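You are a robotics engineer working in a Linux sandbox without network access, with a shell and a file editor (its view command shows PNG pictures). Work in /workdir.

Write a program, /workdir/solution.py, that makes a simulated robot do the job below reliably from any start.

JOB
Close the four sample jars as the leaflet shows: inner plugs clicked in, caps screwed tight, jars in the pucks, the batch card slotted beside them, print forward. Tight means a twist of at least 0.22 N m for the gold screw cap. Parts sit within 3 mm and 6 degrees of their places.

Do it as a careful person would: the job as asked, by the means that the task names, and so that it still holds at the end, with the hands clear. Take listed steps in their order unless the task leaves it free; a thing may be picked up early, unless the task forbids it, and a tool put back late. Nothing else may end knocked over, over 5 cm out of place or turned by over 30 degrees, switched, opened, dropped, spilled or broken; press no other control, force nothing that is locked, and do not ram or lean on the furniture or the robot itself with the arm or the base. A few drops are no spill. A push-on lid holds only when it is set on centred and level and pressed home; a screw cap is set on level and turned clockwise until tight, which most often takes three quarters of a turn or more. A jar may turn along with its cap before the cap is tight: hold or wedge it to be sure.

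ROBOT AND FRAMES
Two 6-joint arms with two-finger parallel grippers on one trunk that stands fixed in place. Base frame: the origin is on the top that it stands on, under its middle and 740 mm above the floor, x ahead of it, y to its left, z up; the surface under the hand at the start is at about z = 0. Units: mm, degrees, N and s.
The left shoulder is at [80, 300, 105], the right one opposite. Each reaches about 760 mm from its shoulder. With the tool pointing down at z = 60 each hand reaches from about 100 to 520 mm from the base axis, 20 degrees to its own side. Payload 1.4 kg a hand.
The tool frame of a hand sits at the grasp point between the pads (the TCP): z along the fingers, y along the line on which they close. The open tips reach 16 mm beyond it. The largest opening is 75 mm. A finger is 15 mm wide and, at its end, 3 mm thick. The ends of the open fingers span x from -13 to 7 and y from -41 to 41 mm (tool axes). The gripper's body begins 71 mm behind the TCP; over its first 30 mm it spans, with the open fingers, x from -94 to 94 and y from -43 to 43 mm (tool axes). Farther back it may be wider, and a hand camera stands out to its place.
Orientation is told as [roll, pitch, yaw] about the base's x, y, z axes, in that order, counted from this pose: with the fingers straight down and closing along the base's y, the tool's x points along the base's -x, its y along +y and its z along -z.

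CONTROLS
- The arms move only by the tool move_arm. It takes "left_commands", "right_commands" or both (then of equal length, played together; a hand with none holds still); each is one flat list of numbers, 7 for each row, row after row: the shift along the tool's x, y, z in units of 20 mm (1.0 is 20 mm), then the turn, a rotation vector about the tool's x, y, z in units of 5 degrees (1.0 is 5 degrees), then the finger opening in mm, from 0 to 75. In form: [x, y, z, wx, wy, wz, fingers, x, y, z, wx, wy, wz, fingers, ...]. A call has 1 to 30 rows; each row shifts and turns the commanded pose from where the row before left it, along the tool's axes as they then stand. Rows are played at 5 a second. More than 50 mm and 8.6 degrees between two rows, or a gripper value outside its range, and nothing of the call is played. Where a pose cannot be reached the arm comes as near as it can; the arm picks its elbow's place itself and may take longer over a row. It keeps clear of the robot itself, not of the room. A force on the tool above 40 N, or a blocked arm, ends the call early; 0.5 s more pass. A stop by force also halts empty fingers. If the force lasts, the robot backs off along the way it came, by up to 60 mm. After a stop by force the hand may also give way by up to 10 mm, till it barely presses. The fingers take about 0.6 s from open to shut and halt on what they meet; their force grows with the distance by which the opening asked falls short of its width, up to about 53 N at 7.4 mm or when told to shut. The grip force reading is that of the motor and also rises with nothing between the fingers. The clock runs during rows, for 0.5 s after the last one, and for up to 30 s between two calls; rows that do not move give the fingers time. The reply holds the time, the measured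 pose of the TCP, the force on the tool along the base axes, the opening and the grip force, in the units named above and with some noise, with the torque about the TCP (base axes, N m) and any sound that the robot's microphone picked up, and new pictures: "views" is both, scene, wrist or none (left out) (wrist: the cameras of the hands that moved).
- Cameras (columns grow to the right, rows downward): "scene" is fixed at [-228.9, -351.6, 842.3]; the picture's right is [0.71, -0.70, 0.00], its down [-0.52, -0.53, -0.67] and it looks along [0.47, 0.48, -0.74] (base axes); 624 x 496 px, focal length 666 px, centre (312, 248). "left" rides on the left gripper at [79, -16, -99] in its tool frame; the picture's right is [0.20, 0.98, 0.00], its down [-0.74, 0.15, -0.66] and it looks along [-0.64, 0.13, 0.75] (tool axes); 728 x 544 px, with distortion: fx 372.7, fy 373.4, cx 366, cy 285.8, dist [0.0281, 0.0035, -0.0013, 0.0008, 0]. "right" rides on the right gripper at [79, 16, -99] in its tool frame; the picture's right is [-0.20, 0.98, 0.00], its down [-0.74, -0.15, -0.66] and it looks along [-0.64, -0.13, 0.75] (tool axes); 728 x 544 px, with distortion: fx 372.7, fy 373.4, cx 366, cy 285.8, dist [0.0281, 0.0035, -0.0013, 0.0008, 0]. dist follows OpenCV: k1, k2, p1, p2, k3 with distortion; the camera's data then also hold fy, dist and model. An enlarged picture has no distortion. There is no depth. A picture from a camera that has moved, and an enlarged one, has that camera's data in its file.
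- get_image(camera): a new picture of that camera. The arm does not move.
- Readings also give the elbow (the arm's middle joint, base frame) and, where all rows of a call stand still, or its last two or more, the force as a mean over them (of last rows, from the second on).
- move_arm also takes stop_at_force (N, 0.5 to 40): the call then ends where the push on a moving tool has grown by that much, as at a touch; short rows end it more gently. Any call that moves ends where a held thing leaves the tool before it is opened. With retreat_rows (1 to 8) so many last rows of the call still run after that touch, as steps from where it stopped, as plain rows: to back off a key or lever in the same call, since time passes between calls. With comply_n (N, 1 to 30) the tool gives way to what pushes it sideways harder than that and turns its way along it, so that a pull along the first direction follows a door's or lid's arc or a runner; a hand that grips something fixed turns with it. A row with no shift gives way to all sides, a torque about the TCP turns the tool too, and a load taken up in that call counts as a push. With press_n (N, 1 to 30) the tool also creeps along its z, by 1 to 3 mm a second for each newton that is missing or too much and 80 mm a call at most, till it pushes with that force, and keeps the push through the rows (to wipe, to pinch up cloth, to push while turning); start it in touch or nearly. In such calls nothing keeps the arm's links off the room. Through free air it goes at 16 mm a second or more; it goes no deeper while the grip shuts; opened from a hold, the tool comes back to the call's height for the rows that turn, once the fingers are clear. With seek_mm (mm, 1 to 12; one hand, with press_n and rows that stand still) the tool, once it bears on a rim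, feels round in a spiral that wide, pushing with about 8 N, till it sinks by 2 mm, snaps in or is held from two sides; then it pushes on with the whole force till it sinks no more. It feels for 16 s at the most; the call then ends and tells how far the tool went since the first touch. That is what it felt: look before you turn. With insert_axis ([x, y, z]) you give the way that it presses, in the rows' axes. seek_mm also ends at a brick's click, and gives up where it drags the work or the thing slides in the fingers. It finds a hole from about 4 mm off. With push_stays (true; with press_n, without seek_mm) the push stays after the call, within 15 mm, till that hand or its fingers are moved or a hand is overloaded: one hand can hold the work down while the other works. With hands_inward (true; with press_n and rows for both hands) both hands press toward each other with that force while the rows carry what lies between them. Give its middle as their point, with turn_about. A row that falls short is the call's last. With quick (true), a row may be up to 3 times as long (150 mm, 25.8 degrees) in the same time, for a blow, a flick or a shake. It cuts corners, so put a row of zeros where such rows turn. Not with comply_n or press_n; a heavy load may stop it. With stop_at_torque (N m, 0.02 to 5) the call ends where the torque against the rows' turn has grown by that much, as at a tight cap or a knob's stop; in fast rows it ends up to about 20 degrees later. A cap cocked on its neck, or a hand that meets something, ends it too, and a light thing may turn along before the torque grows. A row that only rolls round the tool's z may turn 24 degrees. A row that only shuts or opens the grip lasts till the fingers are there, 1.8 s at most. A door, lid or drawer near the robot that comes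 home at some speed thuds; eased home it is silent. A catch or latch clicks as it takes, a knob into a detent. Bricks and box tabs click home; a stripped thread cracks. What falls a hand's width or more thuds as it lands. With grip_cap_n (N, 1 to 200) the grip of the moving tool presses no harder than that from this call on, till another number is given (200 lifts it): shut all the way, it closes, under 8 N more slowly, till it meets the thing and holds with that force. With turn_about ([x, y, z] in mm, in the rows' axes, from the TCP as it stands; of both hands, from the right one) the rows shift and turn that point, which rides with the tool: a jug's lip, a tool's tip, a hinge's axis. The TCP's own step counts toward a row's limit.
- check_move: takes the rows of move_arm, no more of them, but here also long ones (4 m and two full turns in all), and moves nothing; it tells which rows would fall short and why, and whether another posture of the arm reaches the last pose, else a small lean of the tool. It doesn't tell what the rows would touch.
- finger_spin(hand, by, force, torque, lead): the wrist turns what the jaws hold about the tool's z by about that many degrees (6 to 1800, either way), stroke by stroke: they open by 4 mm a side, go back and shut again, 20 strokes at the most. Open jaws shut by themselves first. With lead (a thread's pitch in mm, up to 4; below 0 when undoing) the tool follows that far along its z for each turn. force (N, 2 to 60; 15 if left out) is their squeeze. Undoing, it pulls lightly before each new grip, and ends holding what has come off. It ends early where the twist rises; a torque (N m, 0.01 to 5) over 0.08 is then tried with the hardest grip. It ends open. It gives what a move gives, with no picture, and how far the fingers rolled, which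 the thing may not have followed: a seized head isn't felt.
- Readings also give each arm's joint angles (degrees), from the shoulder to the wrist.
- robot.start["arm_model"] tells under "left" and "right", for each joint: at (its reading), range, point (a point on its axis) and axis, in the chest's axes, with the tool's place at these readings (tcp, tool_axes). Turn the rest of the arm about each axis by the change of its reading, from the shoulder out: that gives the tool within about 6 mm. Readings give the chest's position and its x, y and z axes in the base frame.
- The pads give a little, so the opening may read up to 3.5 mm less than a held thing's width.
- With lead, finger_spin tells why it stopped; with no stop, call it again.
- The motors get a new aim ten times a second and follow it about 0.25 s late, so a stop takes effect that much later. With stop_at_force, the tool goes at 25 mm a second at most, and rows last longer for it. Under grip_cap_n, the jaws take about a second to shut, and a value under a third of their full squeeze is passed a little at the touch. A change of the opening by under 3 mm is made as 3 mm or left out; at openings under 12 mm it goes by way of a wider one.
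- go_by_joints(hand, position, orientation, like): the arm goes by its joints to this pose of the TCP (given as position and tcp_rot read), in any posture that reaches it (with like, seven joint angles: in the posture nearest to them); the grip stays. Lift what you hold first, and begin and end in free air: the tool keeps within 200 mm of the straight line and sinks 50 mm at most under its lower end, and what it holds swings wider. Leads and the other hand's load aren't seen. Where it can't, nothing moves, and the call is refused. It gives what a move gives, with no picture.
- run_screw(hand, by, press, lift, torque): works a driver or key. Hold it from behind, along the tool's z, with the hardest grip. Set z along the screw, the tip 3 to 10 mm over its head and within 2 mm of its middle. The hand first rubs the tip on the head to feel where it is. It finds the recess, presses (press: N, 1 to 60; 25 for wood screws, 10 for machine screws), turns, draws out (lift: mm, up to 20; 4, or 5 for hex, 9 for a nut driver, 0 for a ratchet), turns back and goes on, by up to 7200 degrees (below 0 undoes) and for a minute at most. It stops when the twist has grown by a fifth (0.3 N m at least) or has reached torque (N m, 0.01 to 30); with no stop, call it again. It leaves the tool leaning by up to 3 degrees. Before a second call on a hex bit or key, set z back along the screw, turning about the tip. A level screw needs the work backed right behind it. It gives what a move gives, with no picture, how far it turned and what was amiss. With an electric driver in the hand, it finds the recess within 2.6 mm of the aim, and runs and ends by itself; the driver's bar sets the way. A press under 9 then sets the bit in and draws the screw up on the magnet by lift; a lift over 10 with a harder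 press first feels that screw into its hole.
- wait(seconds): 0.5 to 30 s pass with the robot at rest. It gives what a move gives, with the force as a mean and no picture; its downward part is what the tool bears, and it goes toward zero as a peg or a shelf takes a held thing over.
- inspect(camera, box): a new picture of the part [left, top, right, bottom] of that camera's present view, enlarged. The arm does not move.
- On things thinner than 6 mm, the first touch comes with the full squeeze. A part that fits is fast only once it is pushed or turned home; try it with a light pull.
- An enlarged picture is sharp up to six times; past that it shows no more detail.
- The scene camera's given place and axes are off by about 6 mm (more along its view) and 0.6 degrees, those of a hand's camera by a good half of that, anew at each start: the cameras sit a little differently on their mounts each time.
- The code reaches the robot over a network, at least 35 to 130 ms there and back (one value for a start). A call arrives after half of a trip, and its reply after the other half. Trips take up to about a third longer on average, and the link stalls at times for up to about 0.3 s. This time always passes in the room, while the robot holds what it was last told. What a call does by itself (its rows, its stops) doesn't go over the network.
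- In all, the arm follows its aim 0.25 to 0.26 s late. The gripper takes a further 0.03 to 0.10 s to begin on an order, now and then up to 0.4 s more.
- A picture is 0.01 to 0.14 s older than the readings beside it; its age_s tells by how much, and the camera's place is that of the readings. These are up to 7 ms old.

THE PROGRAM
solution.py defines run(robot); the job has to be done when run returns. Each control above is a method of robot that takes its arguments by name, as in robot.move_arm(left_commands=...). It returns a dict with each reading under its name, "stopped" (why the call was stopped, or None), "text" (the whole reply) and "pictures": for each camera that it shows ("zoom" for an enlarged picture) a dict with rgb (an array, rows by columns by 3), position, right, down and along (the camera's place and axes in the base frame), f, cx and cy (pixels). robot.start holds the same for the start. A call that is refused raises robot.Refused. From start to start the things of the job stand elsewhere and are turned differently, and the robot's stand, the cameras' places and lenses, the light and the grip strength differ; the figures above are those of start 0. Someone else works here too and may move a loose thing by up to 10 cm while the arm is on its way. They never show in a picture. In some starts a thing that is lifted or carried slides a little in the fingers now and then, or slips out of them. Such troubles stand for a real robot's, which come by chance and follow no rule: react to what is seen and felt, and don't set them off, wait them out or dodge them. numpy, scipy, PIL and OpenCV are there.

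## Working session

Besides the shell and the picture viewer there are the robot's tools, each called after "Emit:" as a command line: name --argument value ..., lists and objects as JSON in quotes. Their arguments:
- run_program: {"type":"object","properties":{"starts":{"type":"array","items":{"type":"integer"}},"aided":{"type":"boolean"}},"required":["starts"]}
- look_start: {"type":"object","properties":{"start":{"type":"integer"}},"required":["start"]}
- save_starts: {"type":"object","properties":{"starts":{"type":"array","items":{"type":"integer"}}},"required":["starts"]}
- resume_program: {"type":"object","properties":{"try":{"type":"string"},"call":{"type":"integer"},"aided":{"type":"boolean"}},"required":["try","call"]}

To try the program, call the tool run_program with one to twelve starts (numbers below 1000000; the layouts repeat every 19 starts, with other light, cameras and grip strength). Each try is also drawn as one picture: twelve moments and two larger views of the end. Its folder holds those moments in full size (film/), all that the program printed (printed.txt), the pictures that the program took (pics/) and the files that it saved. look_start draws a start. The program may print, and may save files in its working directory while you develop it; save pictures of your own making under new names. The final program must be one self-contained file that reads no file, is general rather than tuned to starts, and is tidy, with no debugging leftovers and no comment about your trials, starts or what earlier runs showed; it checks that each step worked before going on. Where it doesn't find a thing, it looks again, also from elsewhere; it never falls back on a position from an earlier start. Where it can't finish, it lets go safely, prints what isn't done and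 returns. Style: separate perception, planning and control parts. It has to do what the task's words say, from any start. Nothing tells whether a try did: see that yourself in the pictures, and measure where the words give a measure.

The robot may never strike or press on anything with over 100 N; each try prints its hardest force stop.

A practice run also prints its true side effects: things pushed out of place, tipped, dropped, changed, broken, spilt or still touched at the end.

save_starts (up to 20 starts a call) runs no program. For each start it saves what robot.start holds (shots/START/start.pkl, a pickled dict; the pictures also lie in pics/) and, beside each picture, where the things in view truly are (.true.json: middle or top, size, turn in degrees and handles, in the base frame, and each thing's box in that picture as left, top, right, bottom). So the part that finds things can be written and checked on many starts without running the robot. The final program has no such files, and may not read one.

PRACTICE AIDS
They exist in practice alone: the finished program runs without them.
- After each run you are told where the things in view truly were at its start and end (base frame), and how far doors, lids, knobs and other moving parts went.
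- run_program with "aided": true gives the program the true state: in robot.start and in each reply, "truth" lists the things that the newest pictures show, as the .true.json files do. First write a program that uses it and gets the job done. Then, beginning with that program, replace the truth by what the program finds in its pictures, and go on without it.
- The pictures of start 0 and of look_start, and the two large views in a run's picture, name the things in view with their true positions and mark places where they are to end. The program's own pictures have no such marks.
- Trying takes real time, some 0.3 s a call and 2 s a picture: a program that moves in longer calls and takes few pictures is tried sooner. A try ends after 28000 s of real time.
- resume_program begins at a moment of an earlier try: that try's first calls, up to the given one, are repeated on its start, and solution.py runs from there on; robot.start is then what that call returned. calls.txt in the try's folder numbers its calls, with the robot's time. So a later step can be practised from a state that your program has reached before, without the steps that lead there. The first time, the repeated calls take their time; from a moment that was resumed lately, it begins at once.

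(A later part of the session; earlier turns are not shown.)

```bash
cd /workdir && cat build.sh && cat dev/debug.py && wc -l src/*.py
```

```text
#!/bin/sh
# usage: sh build.sh [extra files appended for experiments]
cd /workdir && cat src/*.py "$@" > solution.py && python3 -c "import ast;ast.parse(open('solution.py').read())" && wc -l solution.py


# ---- dev only: tracing by wrapping
import pickle, time as _time, functools, traceback
np.set_printoptions(precision=1, suppress=True, linewidth=200)
_out = open("dev.txt", "w"); _L = [None]; _calls = [0]; _t0 = _time.time(); TRUTH = {}
def say(*a):
    print(f"[{_L[0].latest['t']:.0f} #{_calls[0]}]" if _L[0] else "", *a, file=_out); _out.flush()
_print = print
def print(*a):
    say("PRINT", *a)
    if "tight at" not in str(a[0]): _print(*a)
def extra(L):
    keep = [l for l in L["text"].splitlines() if not l.startswith(("t:", "left_", "right_", "chest", "truth", "left joints allow", "right joints allow", "stops so far", "picture"))]
    return " / ".join(keep)[:300]
LOG = []
_call = Link.call
def _logged(self, control, **a):
    _L[0] = self; r = _call(self, control, **a); _calls[0] += 1
    if r.get("truth"): TRUTH["t"] = r["truth"]
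    if control == "move_arm" and extra(r): say("   *", extra(r))
    LOG.append((control, a, {k: v for k, v in r.items() if k not in ("pictures", "truth")})); return r
Link.call = _logged
def tr(kind, at):
    T = [t for t in TRUTH.get("t", []) if t["name"].endswith(kind.name) and gap(t["centre"], at) < 45]
    return " ".join(f"T{[round(x) for x in t['centre'][:2]]}z{t['foot_top_z']}t{t['tilt']}y{t['yaw']:.0f}" for t in T)
_n = [0]; VIEWS = []
def wrap(cls, name, after=None, before=None):
    get = (lambda n: globals()[n]) if cls is None else (lambda n: getattr(cls, n))
    f = get(name)
    @functools.wraps(f)
    def g(*a, **k):
        if before: before(*a, **k)
        r = f(*a, **k)
        if after: after(r, *a, **k)
        return r
    if cls is None: globals()[name] = g
    else: setattr(cls, name, g)
_last = {}
def _fit(r, view, outline_for, *a, **k):
    _last["fit"] = r; _last["outline"] = outline_for
wrap(HandView, "measure", _fit); wrap(HandView, "measure_held", _fit)
def overlay(view, tag):
    fit = _last["fit"]; im = cv2.resize(view.rgb, None, fx=1.5, fy=1.5, interpolation=cv2.INTER_CUBIC)
    o = _last["outline"](inverse(fit.in_camera)[:3, 3]); pix = view.pixels(apply(fit.in_camera, o.points))
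    for u, v in (pix[view.shows(pix)] + .5) * 1.5 - .5:
        cv2.circle(im, (int(u * 16), int(v * 16)), 10, (255, 0, 0), -1, cv2.LINE_AA, 4)
    cv2.imwrite(f"o{_calls[0]:04d}_{tag}.jpg", im[..., ::-1])
def sup(): return f"{_last['fit'].support:.2f}/{_last['fit'].count}"
def _look(view, arm):
    _last["view"] = view
    VIEWS.append((_calls[0], arm.side, view.reading, arm.tool_in_camera, arm.width, arm.calibration.state.copy(), arm.calibration.covariance.copy(), None if arm.load is None else (arm.load.kind.name, arm.load.in_tool)))
wrap(Arm, "look", _look)
def things(scene): return " ".join(f"{t.kind.name}({t.position[0]:.0f},{t.position[1]:.0f},{t.position[2]:.0f})" for t in sorted(scene.things, key=lambda t: t.kind.name))
wrap(Scene, "acquire", lambda r, s, v: say("acquire", r, None if s.rack is None else s.rack[:2, 3], v.calibration.state[:6]))
wrap(Scene, "locate", lambda r, *a, **k: _last.update(rack=("R" if r else "r") + sup()))
wrap(Scene, "take_in", lambda r, s, v: say(" take_in", _last.get("rack"), [s.unaccounted(k) for k in KINDS]))
wrap(Hands, "survey", lambda r, h, *a: (say("things", things(h.scene)) if _last.get("things") != things(h.scene) and _last.get("n") != len(VIEWS) else None, _last.update(things=things(h.scene), n=len(VIEWS))), before=lambda h, *a: _last.update(n=len(VIEWS)))
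wrap(Hands, "look_around", lambda r, h, *a: say("things", things(h.scene)))
wrap(Scene, "confirm", lambda r, s, v, t: (say("  confirm", t.kind.name, r, sup(), _last["rack"], t.position, "moved", t.position - _last["was"], tr(t.kind, t.position)), overlay(v, "confirm") if not r or t.kind is CARD else 0), before=lambda s, v, t: _last.update(was=t.position.copy()))
wrap(Scene, "measure_seated", lambda r, s, v, k, i: (say("  seated", k.name, sup(), _last["rack"], None if r is None else twist_between(s.seat(k, i), r), tr(k, s.seat(k, i)[:3, 3])), overlay(v, "seated_" + k.name)))
def _held(r, view, outline, in_tool, slack):
    _last["held"] = f"{sup()} {twist_between(in_tool, view.in_tool(r))}"
    if r.support < 0.7 or slack[0] < 1: overlay(view, "held")
wrap(HandView, "measure_held", _held)
wrap(Hands, "watch_load", lambda r, h, arm: say("  held", _last["held"], _last["rack"], "w", arm.width))
def lean_of(g): return -math.degrees(math.atan2(-g[0, 2], -g[2, 2])) if abs(g[1, 2]) < 1e-3 else math.degrees(math.acos(-g[2, 2]))
def _plan(r, *a):
    say("PLAN", None if r is None else f"{r.arm.side} {r.thing.kind.name} {r.thing.position} -> {r.place[:3, 3]} merit {r.merit:.1f} lean {lean_of(r.stance.grip):.0f} grip {r.stance.grip[:3, 3]} heading {wrapped(bearing(-r.stance.tool()[:3, 0]) - bearing(r.thing.position - r.arm.foot)):.0f}", f"cpu {_time.time() - _last['t']:.1f}")
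for _name in ("plan_transfer", "plan_card_transfer"): wrap(None, _name, _plan, before=lambda *a: _last.update(t=_time.time()))
wrap(Hands, "grip", lambda r, h, arm, *a: say("  grip w", arm.width, arm.value("finger_force")))
wrap(Hands, "set_down_round", lambda r, h, arm, *a, **k: say("  down", twist_between(r.part, arm.tool @ arm.load.in_tool), arm.value("force")))
wrap(Job, "insert_card", lambda r, j, arm, slot: say("  down", twist_between(slot, arm.tool @ arm.load.in_tool), arm.value("force")))
wrap(Job, "turn_cap", lambda r, j, arm, st, stroke, force, *a: say(f"  turn {stroke:.0f} F{np.linalg.norm(force):.0f} twist {r:.2f}"))
wrap(Link, "heard", lambda r, l, *a: say("  snap at", l.latest["left_force"], l.latest["right_force"]) if r else 0)
wrap(Job, "attempt", before=lambda j, what, *a: say("==", what, f"real {_time.time() - _t0:.0f}"))
_run = run
def run(robot):
    try: _run(robot)
    except Exception: say(traceback.format_exc()); raise
    finally:
        say("END real", round(_time.time() - _t0)); pickle.dump((dict(robot.start, pictures=None), LOG, VIEWS), open("log.pkl", "wb"))
  174 src/10_geometry.py
  188 src/20_vision.py
  354 src/30_parts.py
  122 src/40_calibration.py
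  121 src/50_scene.py
  238 src/60_planning.py
  165 src/70_arm.py
  235 src/80_hands.py
  216 src/90_job.py
 1813 total
```

```bash
cd /workdir && cat src/10_geometry.py src/20_vision.py
```

```text
import contextlib
import copy
import itertools
import math
from dataclasses import dataclass, field

import cv2
import numpy as np
from scipy.ndimage import gaussian_filter1d, map_coordinates, maximum_filter
from scipy.spatial.transform import Rotation

# =============================================================================
# Geometry (mm and degrees; a pose is a 4 x 4 matrix, a twist is shift + turn)
# =============================================================================

UP = np.array([0.0, 0.0, 1.0])
FINGERS_DOWN = np.diag([-1.0, 1.0, -1.0])


def turn(vector):
    """Rotation matrix of a rotation vector."""
    return cv2.Rodrigues(np.radians(np.asarray(vector, float)))[0]


def turn_vector(matrix):
    return np.degrees(Rotation.from_matrix(matrix).as_rotvec())


def pose(position=(0, 0, 0), rotation=None):
    result = np.eye(4)
    result[:3, 3] = position
    if rotation is not None:
        result[:3, :3] = rotation
    return result


def inverse(a):
    return pose(-a[:3, :3].T @ a[:3, 3], a[:3, :3].T)


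def apply(a, points):
    return np.asarray(points, float) @ a[:3, :3].T + a[:3, 3]


def shifted(a, shift):
    return pose(a[:3, 3] + shift, a[:3, :3])


def raised(a, height):
    return shifted(a, height * UP)


def twist_pose(twist):
    return pose(twist[:3], turn(twist[3:]))


def twist_between(a, b):
    """The twist, in the axes of pose a, that leads to pose b."""
    step = inverse(a) @ b
    return np.r_[step[:3, 3], turn_vector(step[:3, :3])]


def twist_transfer(a):
    """Matrix that rewrites a small twist of frame a as one of its parent frame."""
    rotation = a[:3, :3]
    result = np.zeros((6, 6))
    result[:3, :3] = result[3:, 3:] = rotation
    result[:3, 3:] = np.radians(np.cross(a[:3, 3], rotation.T).T)
    return result


def turned_about(a, point, vector):
    """Pose a, turned about a point; the point and the rotation vector are in the parent frame."""
    rotation = turn(vector)
    return pose(point + rotation @ (a[:3, 3] - point), rotation @ a[:3, :3])


def hand_rotation(heading, lean):
    """Fingers down, hand turned to a heading, fingertips swung forward by the lean."""
    return turn([0, 0, heading]) @ turn([0, -lean, 0]) @ FINGERS_DOWN


def bearing(vector):
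    return math.degrees(math.atan2(vector[1], vector[0]))


def direction(angle):
    return np.array([math.cos(math.radians(angle)), math.sin(math.radians(angle)), 0.0])


def wrapped(angle):
    return (angle + 180.0) % 360.0 - 180.0


def tilt_of(a):
    return math.degrees(math.acos(np.clip(a[2, 2], -1, 1)))


def levelled(a, height):
    """Pose a set upright, with its origin at a height."""
    return pose([a[0, 3], a[1, 3], height], turn([0, 0, bearing(a[:3, 0])]))


def gap(a, b):
    """Horizontal distance between two points."""
    return math.hypot(a[0] - b[0], a[1] - b[1])


def spread(*deviations):
    """Covariance with these standard deviations."""
    return np.diag(np.square(np.array(deviations, float)))


class Kinematics:
    """Forward and inverse kinematics of one arm, from the robot's own description."""

    JOINTS = [0, 1, 3, 4, 5, 6]

    def __init__(self, start, side):
        model = start["arm_model"][side]
        chest = pose(start["chest position"], np.array(start["chest axes"]).T)
        self.zero = np.array(model["at"])[self.JOINTS]
        self.limits = np.array(model["range"])[self.JOINTS]
        self.points = apply(chest, np.array(model["point"])[self.JOINTS])
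        axes = np.array(model["axis"])[self.JOINTS] @ chest[:3, :3].T
        self.axes = axes / np.linalg.norm(axes, axis=1)[:, None]
        tool_axes = Rotation.from_matrix(np.array(model["tool_axes"]).T).as_matrix()
        self.tool = chest @ pose(model["tcp"], tool_axes)
        self.base = self.points[0] * [1, 1, 0]
        self._measure_links()

    def _measure_links(self):
        """Link geometry in a reference posture: arm pointing ahead, wrist not swung aside."""
        self.reference = self.zero.copy()
        self.reference[0] -= (bearing(self.axes[1]) - 90.0) / self.axes[0, 2]
        self.reference[4] = self.limits[4].mean()
        tool, points, axes = self.chain(self.reference)
        centre = points[5] + axes[5] * ((points[4] - points[5]) @ axes[5])
        self.wrist_in_tool = apply(inverse(tool), centre)
        self.wrist_axes = np.array([axes[4], axes[1], np.cross(axes[4], axes[1])]).T
        self.roll_sign = np.sign(axes[5] @ self.wrist_axes[:, 2])
        self.reference_rotation = tool[:3, :3]
        plane = [complex(p[2], p[0] - self.base[0]) for p in (*points[1:4], centre)]
        self.shoulder, self.links = plane[0], np.diff(plane)

    def chain(self, angles):
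        """The tool's pose, and a point on and the direction of each joint's axis."""
        moved, points, axes = np.eye(4), [], []
        for point, axis, change in zip(self.points, self.axes, angles - self.zero):
            points.append(apply(moved, point))
            axes.append(moved[:3, :3] @ axis)
            moved = moved @ turned_about(np.eye(4), point, axis * change)
        return moved @ self.tool, np.array(points), np.array(axes)

    def solve(self, tool):
        """Joint angles for a tool pose (elbow up), and how many degrees they keep from their limits."""
        centre = apply(tool, self.wrist_in_tool) - self.base
        swing = bearing(centre)
        wrist = self.wrist_axes.T @ turn([0, 0, -swing]) @ tool[:3, :3] @ self.reference_rotation.T @ self.wrist_axes
        pitch = math.atan2(wrist[0, 2], wrist[2, 2])
        aside = math.asin(np.clip(-wrist[1, 2], -1, 1))
        roll = math.atan2(wrist[1, 0], wrist[1, 1])
        reach = complex(centre[2], math.hypot(centre[0], centre[1])) - self.shoulder - self.links[2] * np.exp(1j * pitch)
        upper, fore = abs(self.links[0]), abs(self.links[1])
        cosine = (abs(reach) ** 2 - upper ** 2 - fore ** 2) / (2 * upper * fore)
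        bend = math.acos(np.clip(cosine, -1, 1))
        upper_angle = np.angle(reach) - math.atan2(fore * math.sin(bend), upper + fore * math.cos(bend))
        first = upper_angle - np.angle(self.links[0])
        second = upper_angle + bend - np.angle(self.links[1])
        changes = np.degrees([0, first, second - first, pitch - second, aside, roll * self.roll_sign])
        changes[0] = swing * self.axes[0, 2]
        angles = wrapped(self.reference + changes)
        margin = min((angles - self.limits[:, 0]).min(), (self.limits[:, 1] - angles).min(), math.degrees(bend) - 18.0)
        return angles, margin if abs(cosine) <= 1 else -90.0


# =============================================================================
# Perception: pictures, outlines, and fitting one to the other
# =============================================================================

class View:
    """One picture with its lens and the pose that its camera is believed to have."""

    def __init__(self, picture):
        self.rgb = picture["rgb"]
        self.image = cv2.GaussianBlur(self.rgb.astype(np.float32), (0, 0), 0.7)
        self.size = np.array(self.rgb.shape[1::-1])
        self.focal = np.array([picture["f"], picture.get("fy", picture["f"])], float)
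        self.centre = np.array([picture["cx"], picture["cy"]]) - 0.5
        self.distortion = np.array(picture.get("dist", [0] * 5), float)
        axes = np.array([picture["right"], picture["down"], picture["along"]]).T
        self.told_pose = pose(picture["position"], Rotation.from_matrix(axes).as_matrix())
        self.pose = self.told_pose
        self.hidden = np.zeros(self.rgb.shape[:2], bool)

    def pixels(self, local):
        """Pixels of points given in the camera's frame; points behind it land far outside."""
        depth = np.maximum(local[..., 2], 1.0)
        x, y = np.clip(local[..., 0] / depth, -3, 3), np.clip(local[..., 1] / depth, -3, 3)
        k1, k2, p1, p2 = self.distortion[:4]
        r2 = x * x + y * y
        gain = 1 + k1 * r2 + k2 * r2 * r2
        bent = np.stack([x * gain + 2 * p1 * x * y + p2 * (r2 + 2 * x * x),
                         y * gain + p1 * (r2 + 2 * y * y) + 2 * p2 * x * y], -1)
        return np.where(local[..., 2:] > 1.0, bent * self.focal + self.centre, -1e4)

    def project(self, points):
        return self.pixels(apply(inverse(self.pose), points))

    def shows(self, pixels, border=2):
        """Which pixels lie in the picture and are not hidden by the camera's own hand."""
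        inside = ((pixels >= border) & (pixels < self.size - 1 - border)).all(-1)
        index = np.clip(pixels, 0, self.size - 1).astype(int)
        return inside & ~self.hidden[index[..., 1], index[..., 0]]

    def sample(self, pixels):
        flat = pixels.reshape(-1, 2)[:, ::-1].T
        planes = [map_coordinates(self.image[..., c], flat, order=1, mode="nearest") for c in range(3)]
        return np.stack(planes, -1).reshape(pixels.shape[:-1] + (3,))

    def colours(self, points):
        """Colours at those of the points that the picture shows."""
        pixels = self.project(points)
        return self.sample(pixels[self.shows(pixels)])


@dataclass
class Outline:
    """Points on a thing's visible edges.

    `across` points over the edge, along the surface; `step` is +1 where it gets
    brighter that way, -1 where it gets darker and 0 where either may happen.
    """
    points: np.ndarray
    along: np.ndarray
    across: np.ndarray
    step: np.ndarray

    @classmethod
    def joined(cls, parts):
        return cls(*(np.concatenate([getattr(p, name) for p in parts]) for name in cls.__annotations__))

    @classmethod
    def circle(cls, centre, radius, step=0, count=72):
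        angles = (np.arange(count) + 0.5) * 2 * np.pi / count
        outward = np.c_[np.cos(angles), np.sin(angles), np.zeros(count)]
        return cls(np.add(centre, radius * outward), np.cross(UP, outward), outward, np.full(count, step))

    @classmethod
    def line(cls, first, last, across, step=0, spacing=2.5):
        span = np.subtract(last, first)
        count = max(2, round(np.linalg.norm(span) / spacing))
        points = first + np.linspace(0, 1, count)[:, None] * span
        along = np.tile(span / np.linalg.norm(span), (count, 1))
        return cls(points, along, np.tile(np.asarray(across, float), (count, 1)), np.full(count, step))

    def where(self, keep):
        return Outline(self.points[keep], self.along[keep], self.across[keep], self.step[keep])

    def facing(self, eye, low, high=1.0):
        """The points whose `across` is turned toward the eye by a cosine between low and high."""
        toward = (eye - self.points) * [1, 1, 0]
        cosine = (toward * self.across).sum(1) / np.maximum(np.linalg.norm(toward, axis=1), 1e-6)
        return self.where((cosine >= low) & (cosine <= high))

    def clear_of(self, eye, cylinders):
        """The points that no upright cylinder (x, y, radius, bottom, top) hides from the eye."""
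        keep = np.ones(len(self.points), bool)
        ray = eye - self.points
        flat = np.maximum((ray[:, :2] ** 2).sum(1), 1e-6)
        for x, y, radius, bottom, top in cylinders:
            enter, leave = [np.clip((z - self.points[:, 2]) / ray[:, 2], 0, 1) for z in (bottom, top)]
            offset = np.array([x, y]) - self.points[:, :2]
            nearest = np.clip((offset * ray[:, :2]).sum(1) / flat, enter, leave)
            keep &= (np.linalg.norm(offset - nearest[:, None] * ray[:, :2], axis=1) > radius) | (leave <= enter)
        return self.where(keep)


@dataclass
class Fit:
    """A thing's pose in the camera's frame, and how well the picture bears it out."""
    in_camera: np.ndarray
    information: np.ndarray
    support: float
    count: int

    def good(self, support, count):
        return self.support >= support and self.count >= count


class EdgeFitter:
    """Moves an outline until it lies on the edges of a picture."""

    WEAKEST_EDGE = 1.5      # grey levels per pixel
    EDGE_NOISE = 0.35       # pixels
    INDEPENDENT_POINTS = 60

    def __init__(self, view, outline_for):
        """`outline_for(eye)` gives the outline as seen from a point in the thing's own frame."""
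        self.view, self.outline_for = view, outline_for

    def _visible(self, in_camera):
        outline = self.outline_for(inverse(in_camera)[:3, 3])
        outline = outline.where(self.view.shows(self.view.pixels(apply(in_camera, outline.points)), border=4))
        at, ahead, beyond = [self.view.pixels(apply(in_camera, outline.points + 0.1 * offset))
                             for offset in (0.0, outline.along, outline.across)]
        normal = (ahead - at)[:, ::-1] * [1, -1]
        normal /= np.maximum(np.linalg.norm(normal, axis=1), 1e-9)[:, None]
        normal *= np.where(((beyond - at) * normal).sum(1) < 0, -1, 1)[:, None]
        return outline, at, normal

    def _edge_strength(self, outline, at, normal, offsets):
        profile = self.view.sample(at[:, None] + normal[:, None] * offsets[None, :, None])
        spacing = offsets[1] - offsets[0]
        slope = gaussian_filter1d(profile, 0.5 / spacing, axis=1, order=1, mode="nearest") / spacing
        either_way = np.sqrt((slope ** 2).mean(2))
        return np.where(outline.step[:, None] == 0, either_way, slope.mean(2) * outline.step[:, None])

    def _jacobian(self, in_camera, points, normal):
        local = apply(in_camera, points)
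        scaled = normal * self.view.focal / local[:, 2:]
        pull = np.c_[scaled, -(scaled * local[:, :2]).sum(1) / local[:, 2]] @ in_camera[:3, :3]
        return np.c_[pull, np.radians(np.cross(points, pull))]

    def search(self, guess, spans, stride):
        """The best of a grid of shifts of the guess, up to `spans` along the thing's axes."""
        outline, at, normal = self._visible(guess)
        if len(at) < 10:
            return guess
        grid = [np.arange(-(span // stride), span // stride + 1) * stride for span in spans]
        shifts = np.stack(np.meshgrid(*grid), -1).reshape(-1, 3)
        moves = self._jacobian(guess, outline.points, normal)[:, :3] @ shifts.T
        reach = math.ceil(min(np.abs(moves).max(), 60.0)) + 2
        strength = self._edge_strength(outline, at, normal, np.arange(-reach, reach + 0.1, 0.5))
        strength = gaussian_filter1d(strength / (np.abs(strength) + 6.0), 1.5, axis=1)
        index = np.clip(np.round((moves + reach) * 2).astype(int), 0, strength.shape[1] - 1)
        return guess @ pose(shifts[np.take_along_axis(strength, index, 1).sum(0).argmax()])

    def refine(self, guess, covariance, first=None, reaches=(5.0, 4.0, 3.0, 2.0, 2.0, 1.5)):
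        """Robust least squares on the edges near the outline; `covariance` is that of the guess."""
        current = guess if first is None else first
        prior = np.linalg.inv(covariance)
        for reach in reaches:
            outline, at, normal = self._visible(current)
            if len(at) < 10:
                return Fit(guess, np.zeros((6, 6)), 0.0, 0)
            offsets = np.arange(-reach - 0.75, reach + 0.8, 0.25)
            strength = self._edge_strength(outline, at, normal, offsets)
            peak = (strength[:, 1:-1] >= strength[:, :-2]) & (strength[:, 1:-1] > strength[:, 2:])
            merit = np.where(peak, strength[:, 1:-1], 0.0) * np.exp(-0.5 * (offsets[1:-1] / reach) ** 2)
            found = merit.max(1) > self.WEAKEST_EDGE
            miss = offsets[1:-1][merit.argmax(1)]
            jacobian = self._jacobian(current, outline.points, normal)
            worth = found * min(1.0, self.INDEPENDENT_POINTS / max(found.sum(), 1)) / self.EDGE_NOISE ** 2
            back, change = twist_between(current, guess), np.zeros(6)
            for _ in range(4):
                weight = worth / (1 + ((miss - jacobian @ change) / (0.3 * reach)) ** 2)
                information = jacobian.T @ (jacobian * weight[:, None])
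                change = np.linalg.solve(information + prior, jacobian.T @ (weight * miss) + prior @ back)
            current = current @ twist_pose(change)
        close = found & (np.abs(miss - jacobian @ change) < 0.8)
        return Fit(current, information, close.mean(), int(close.sum()))
```

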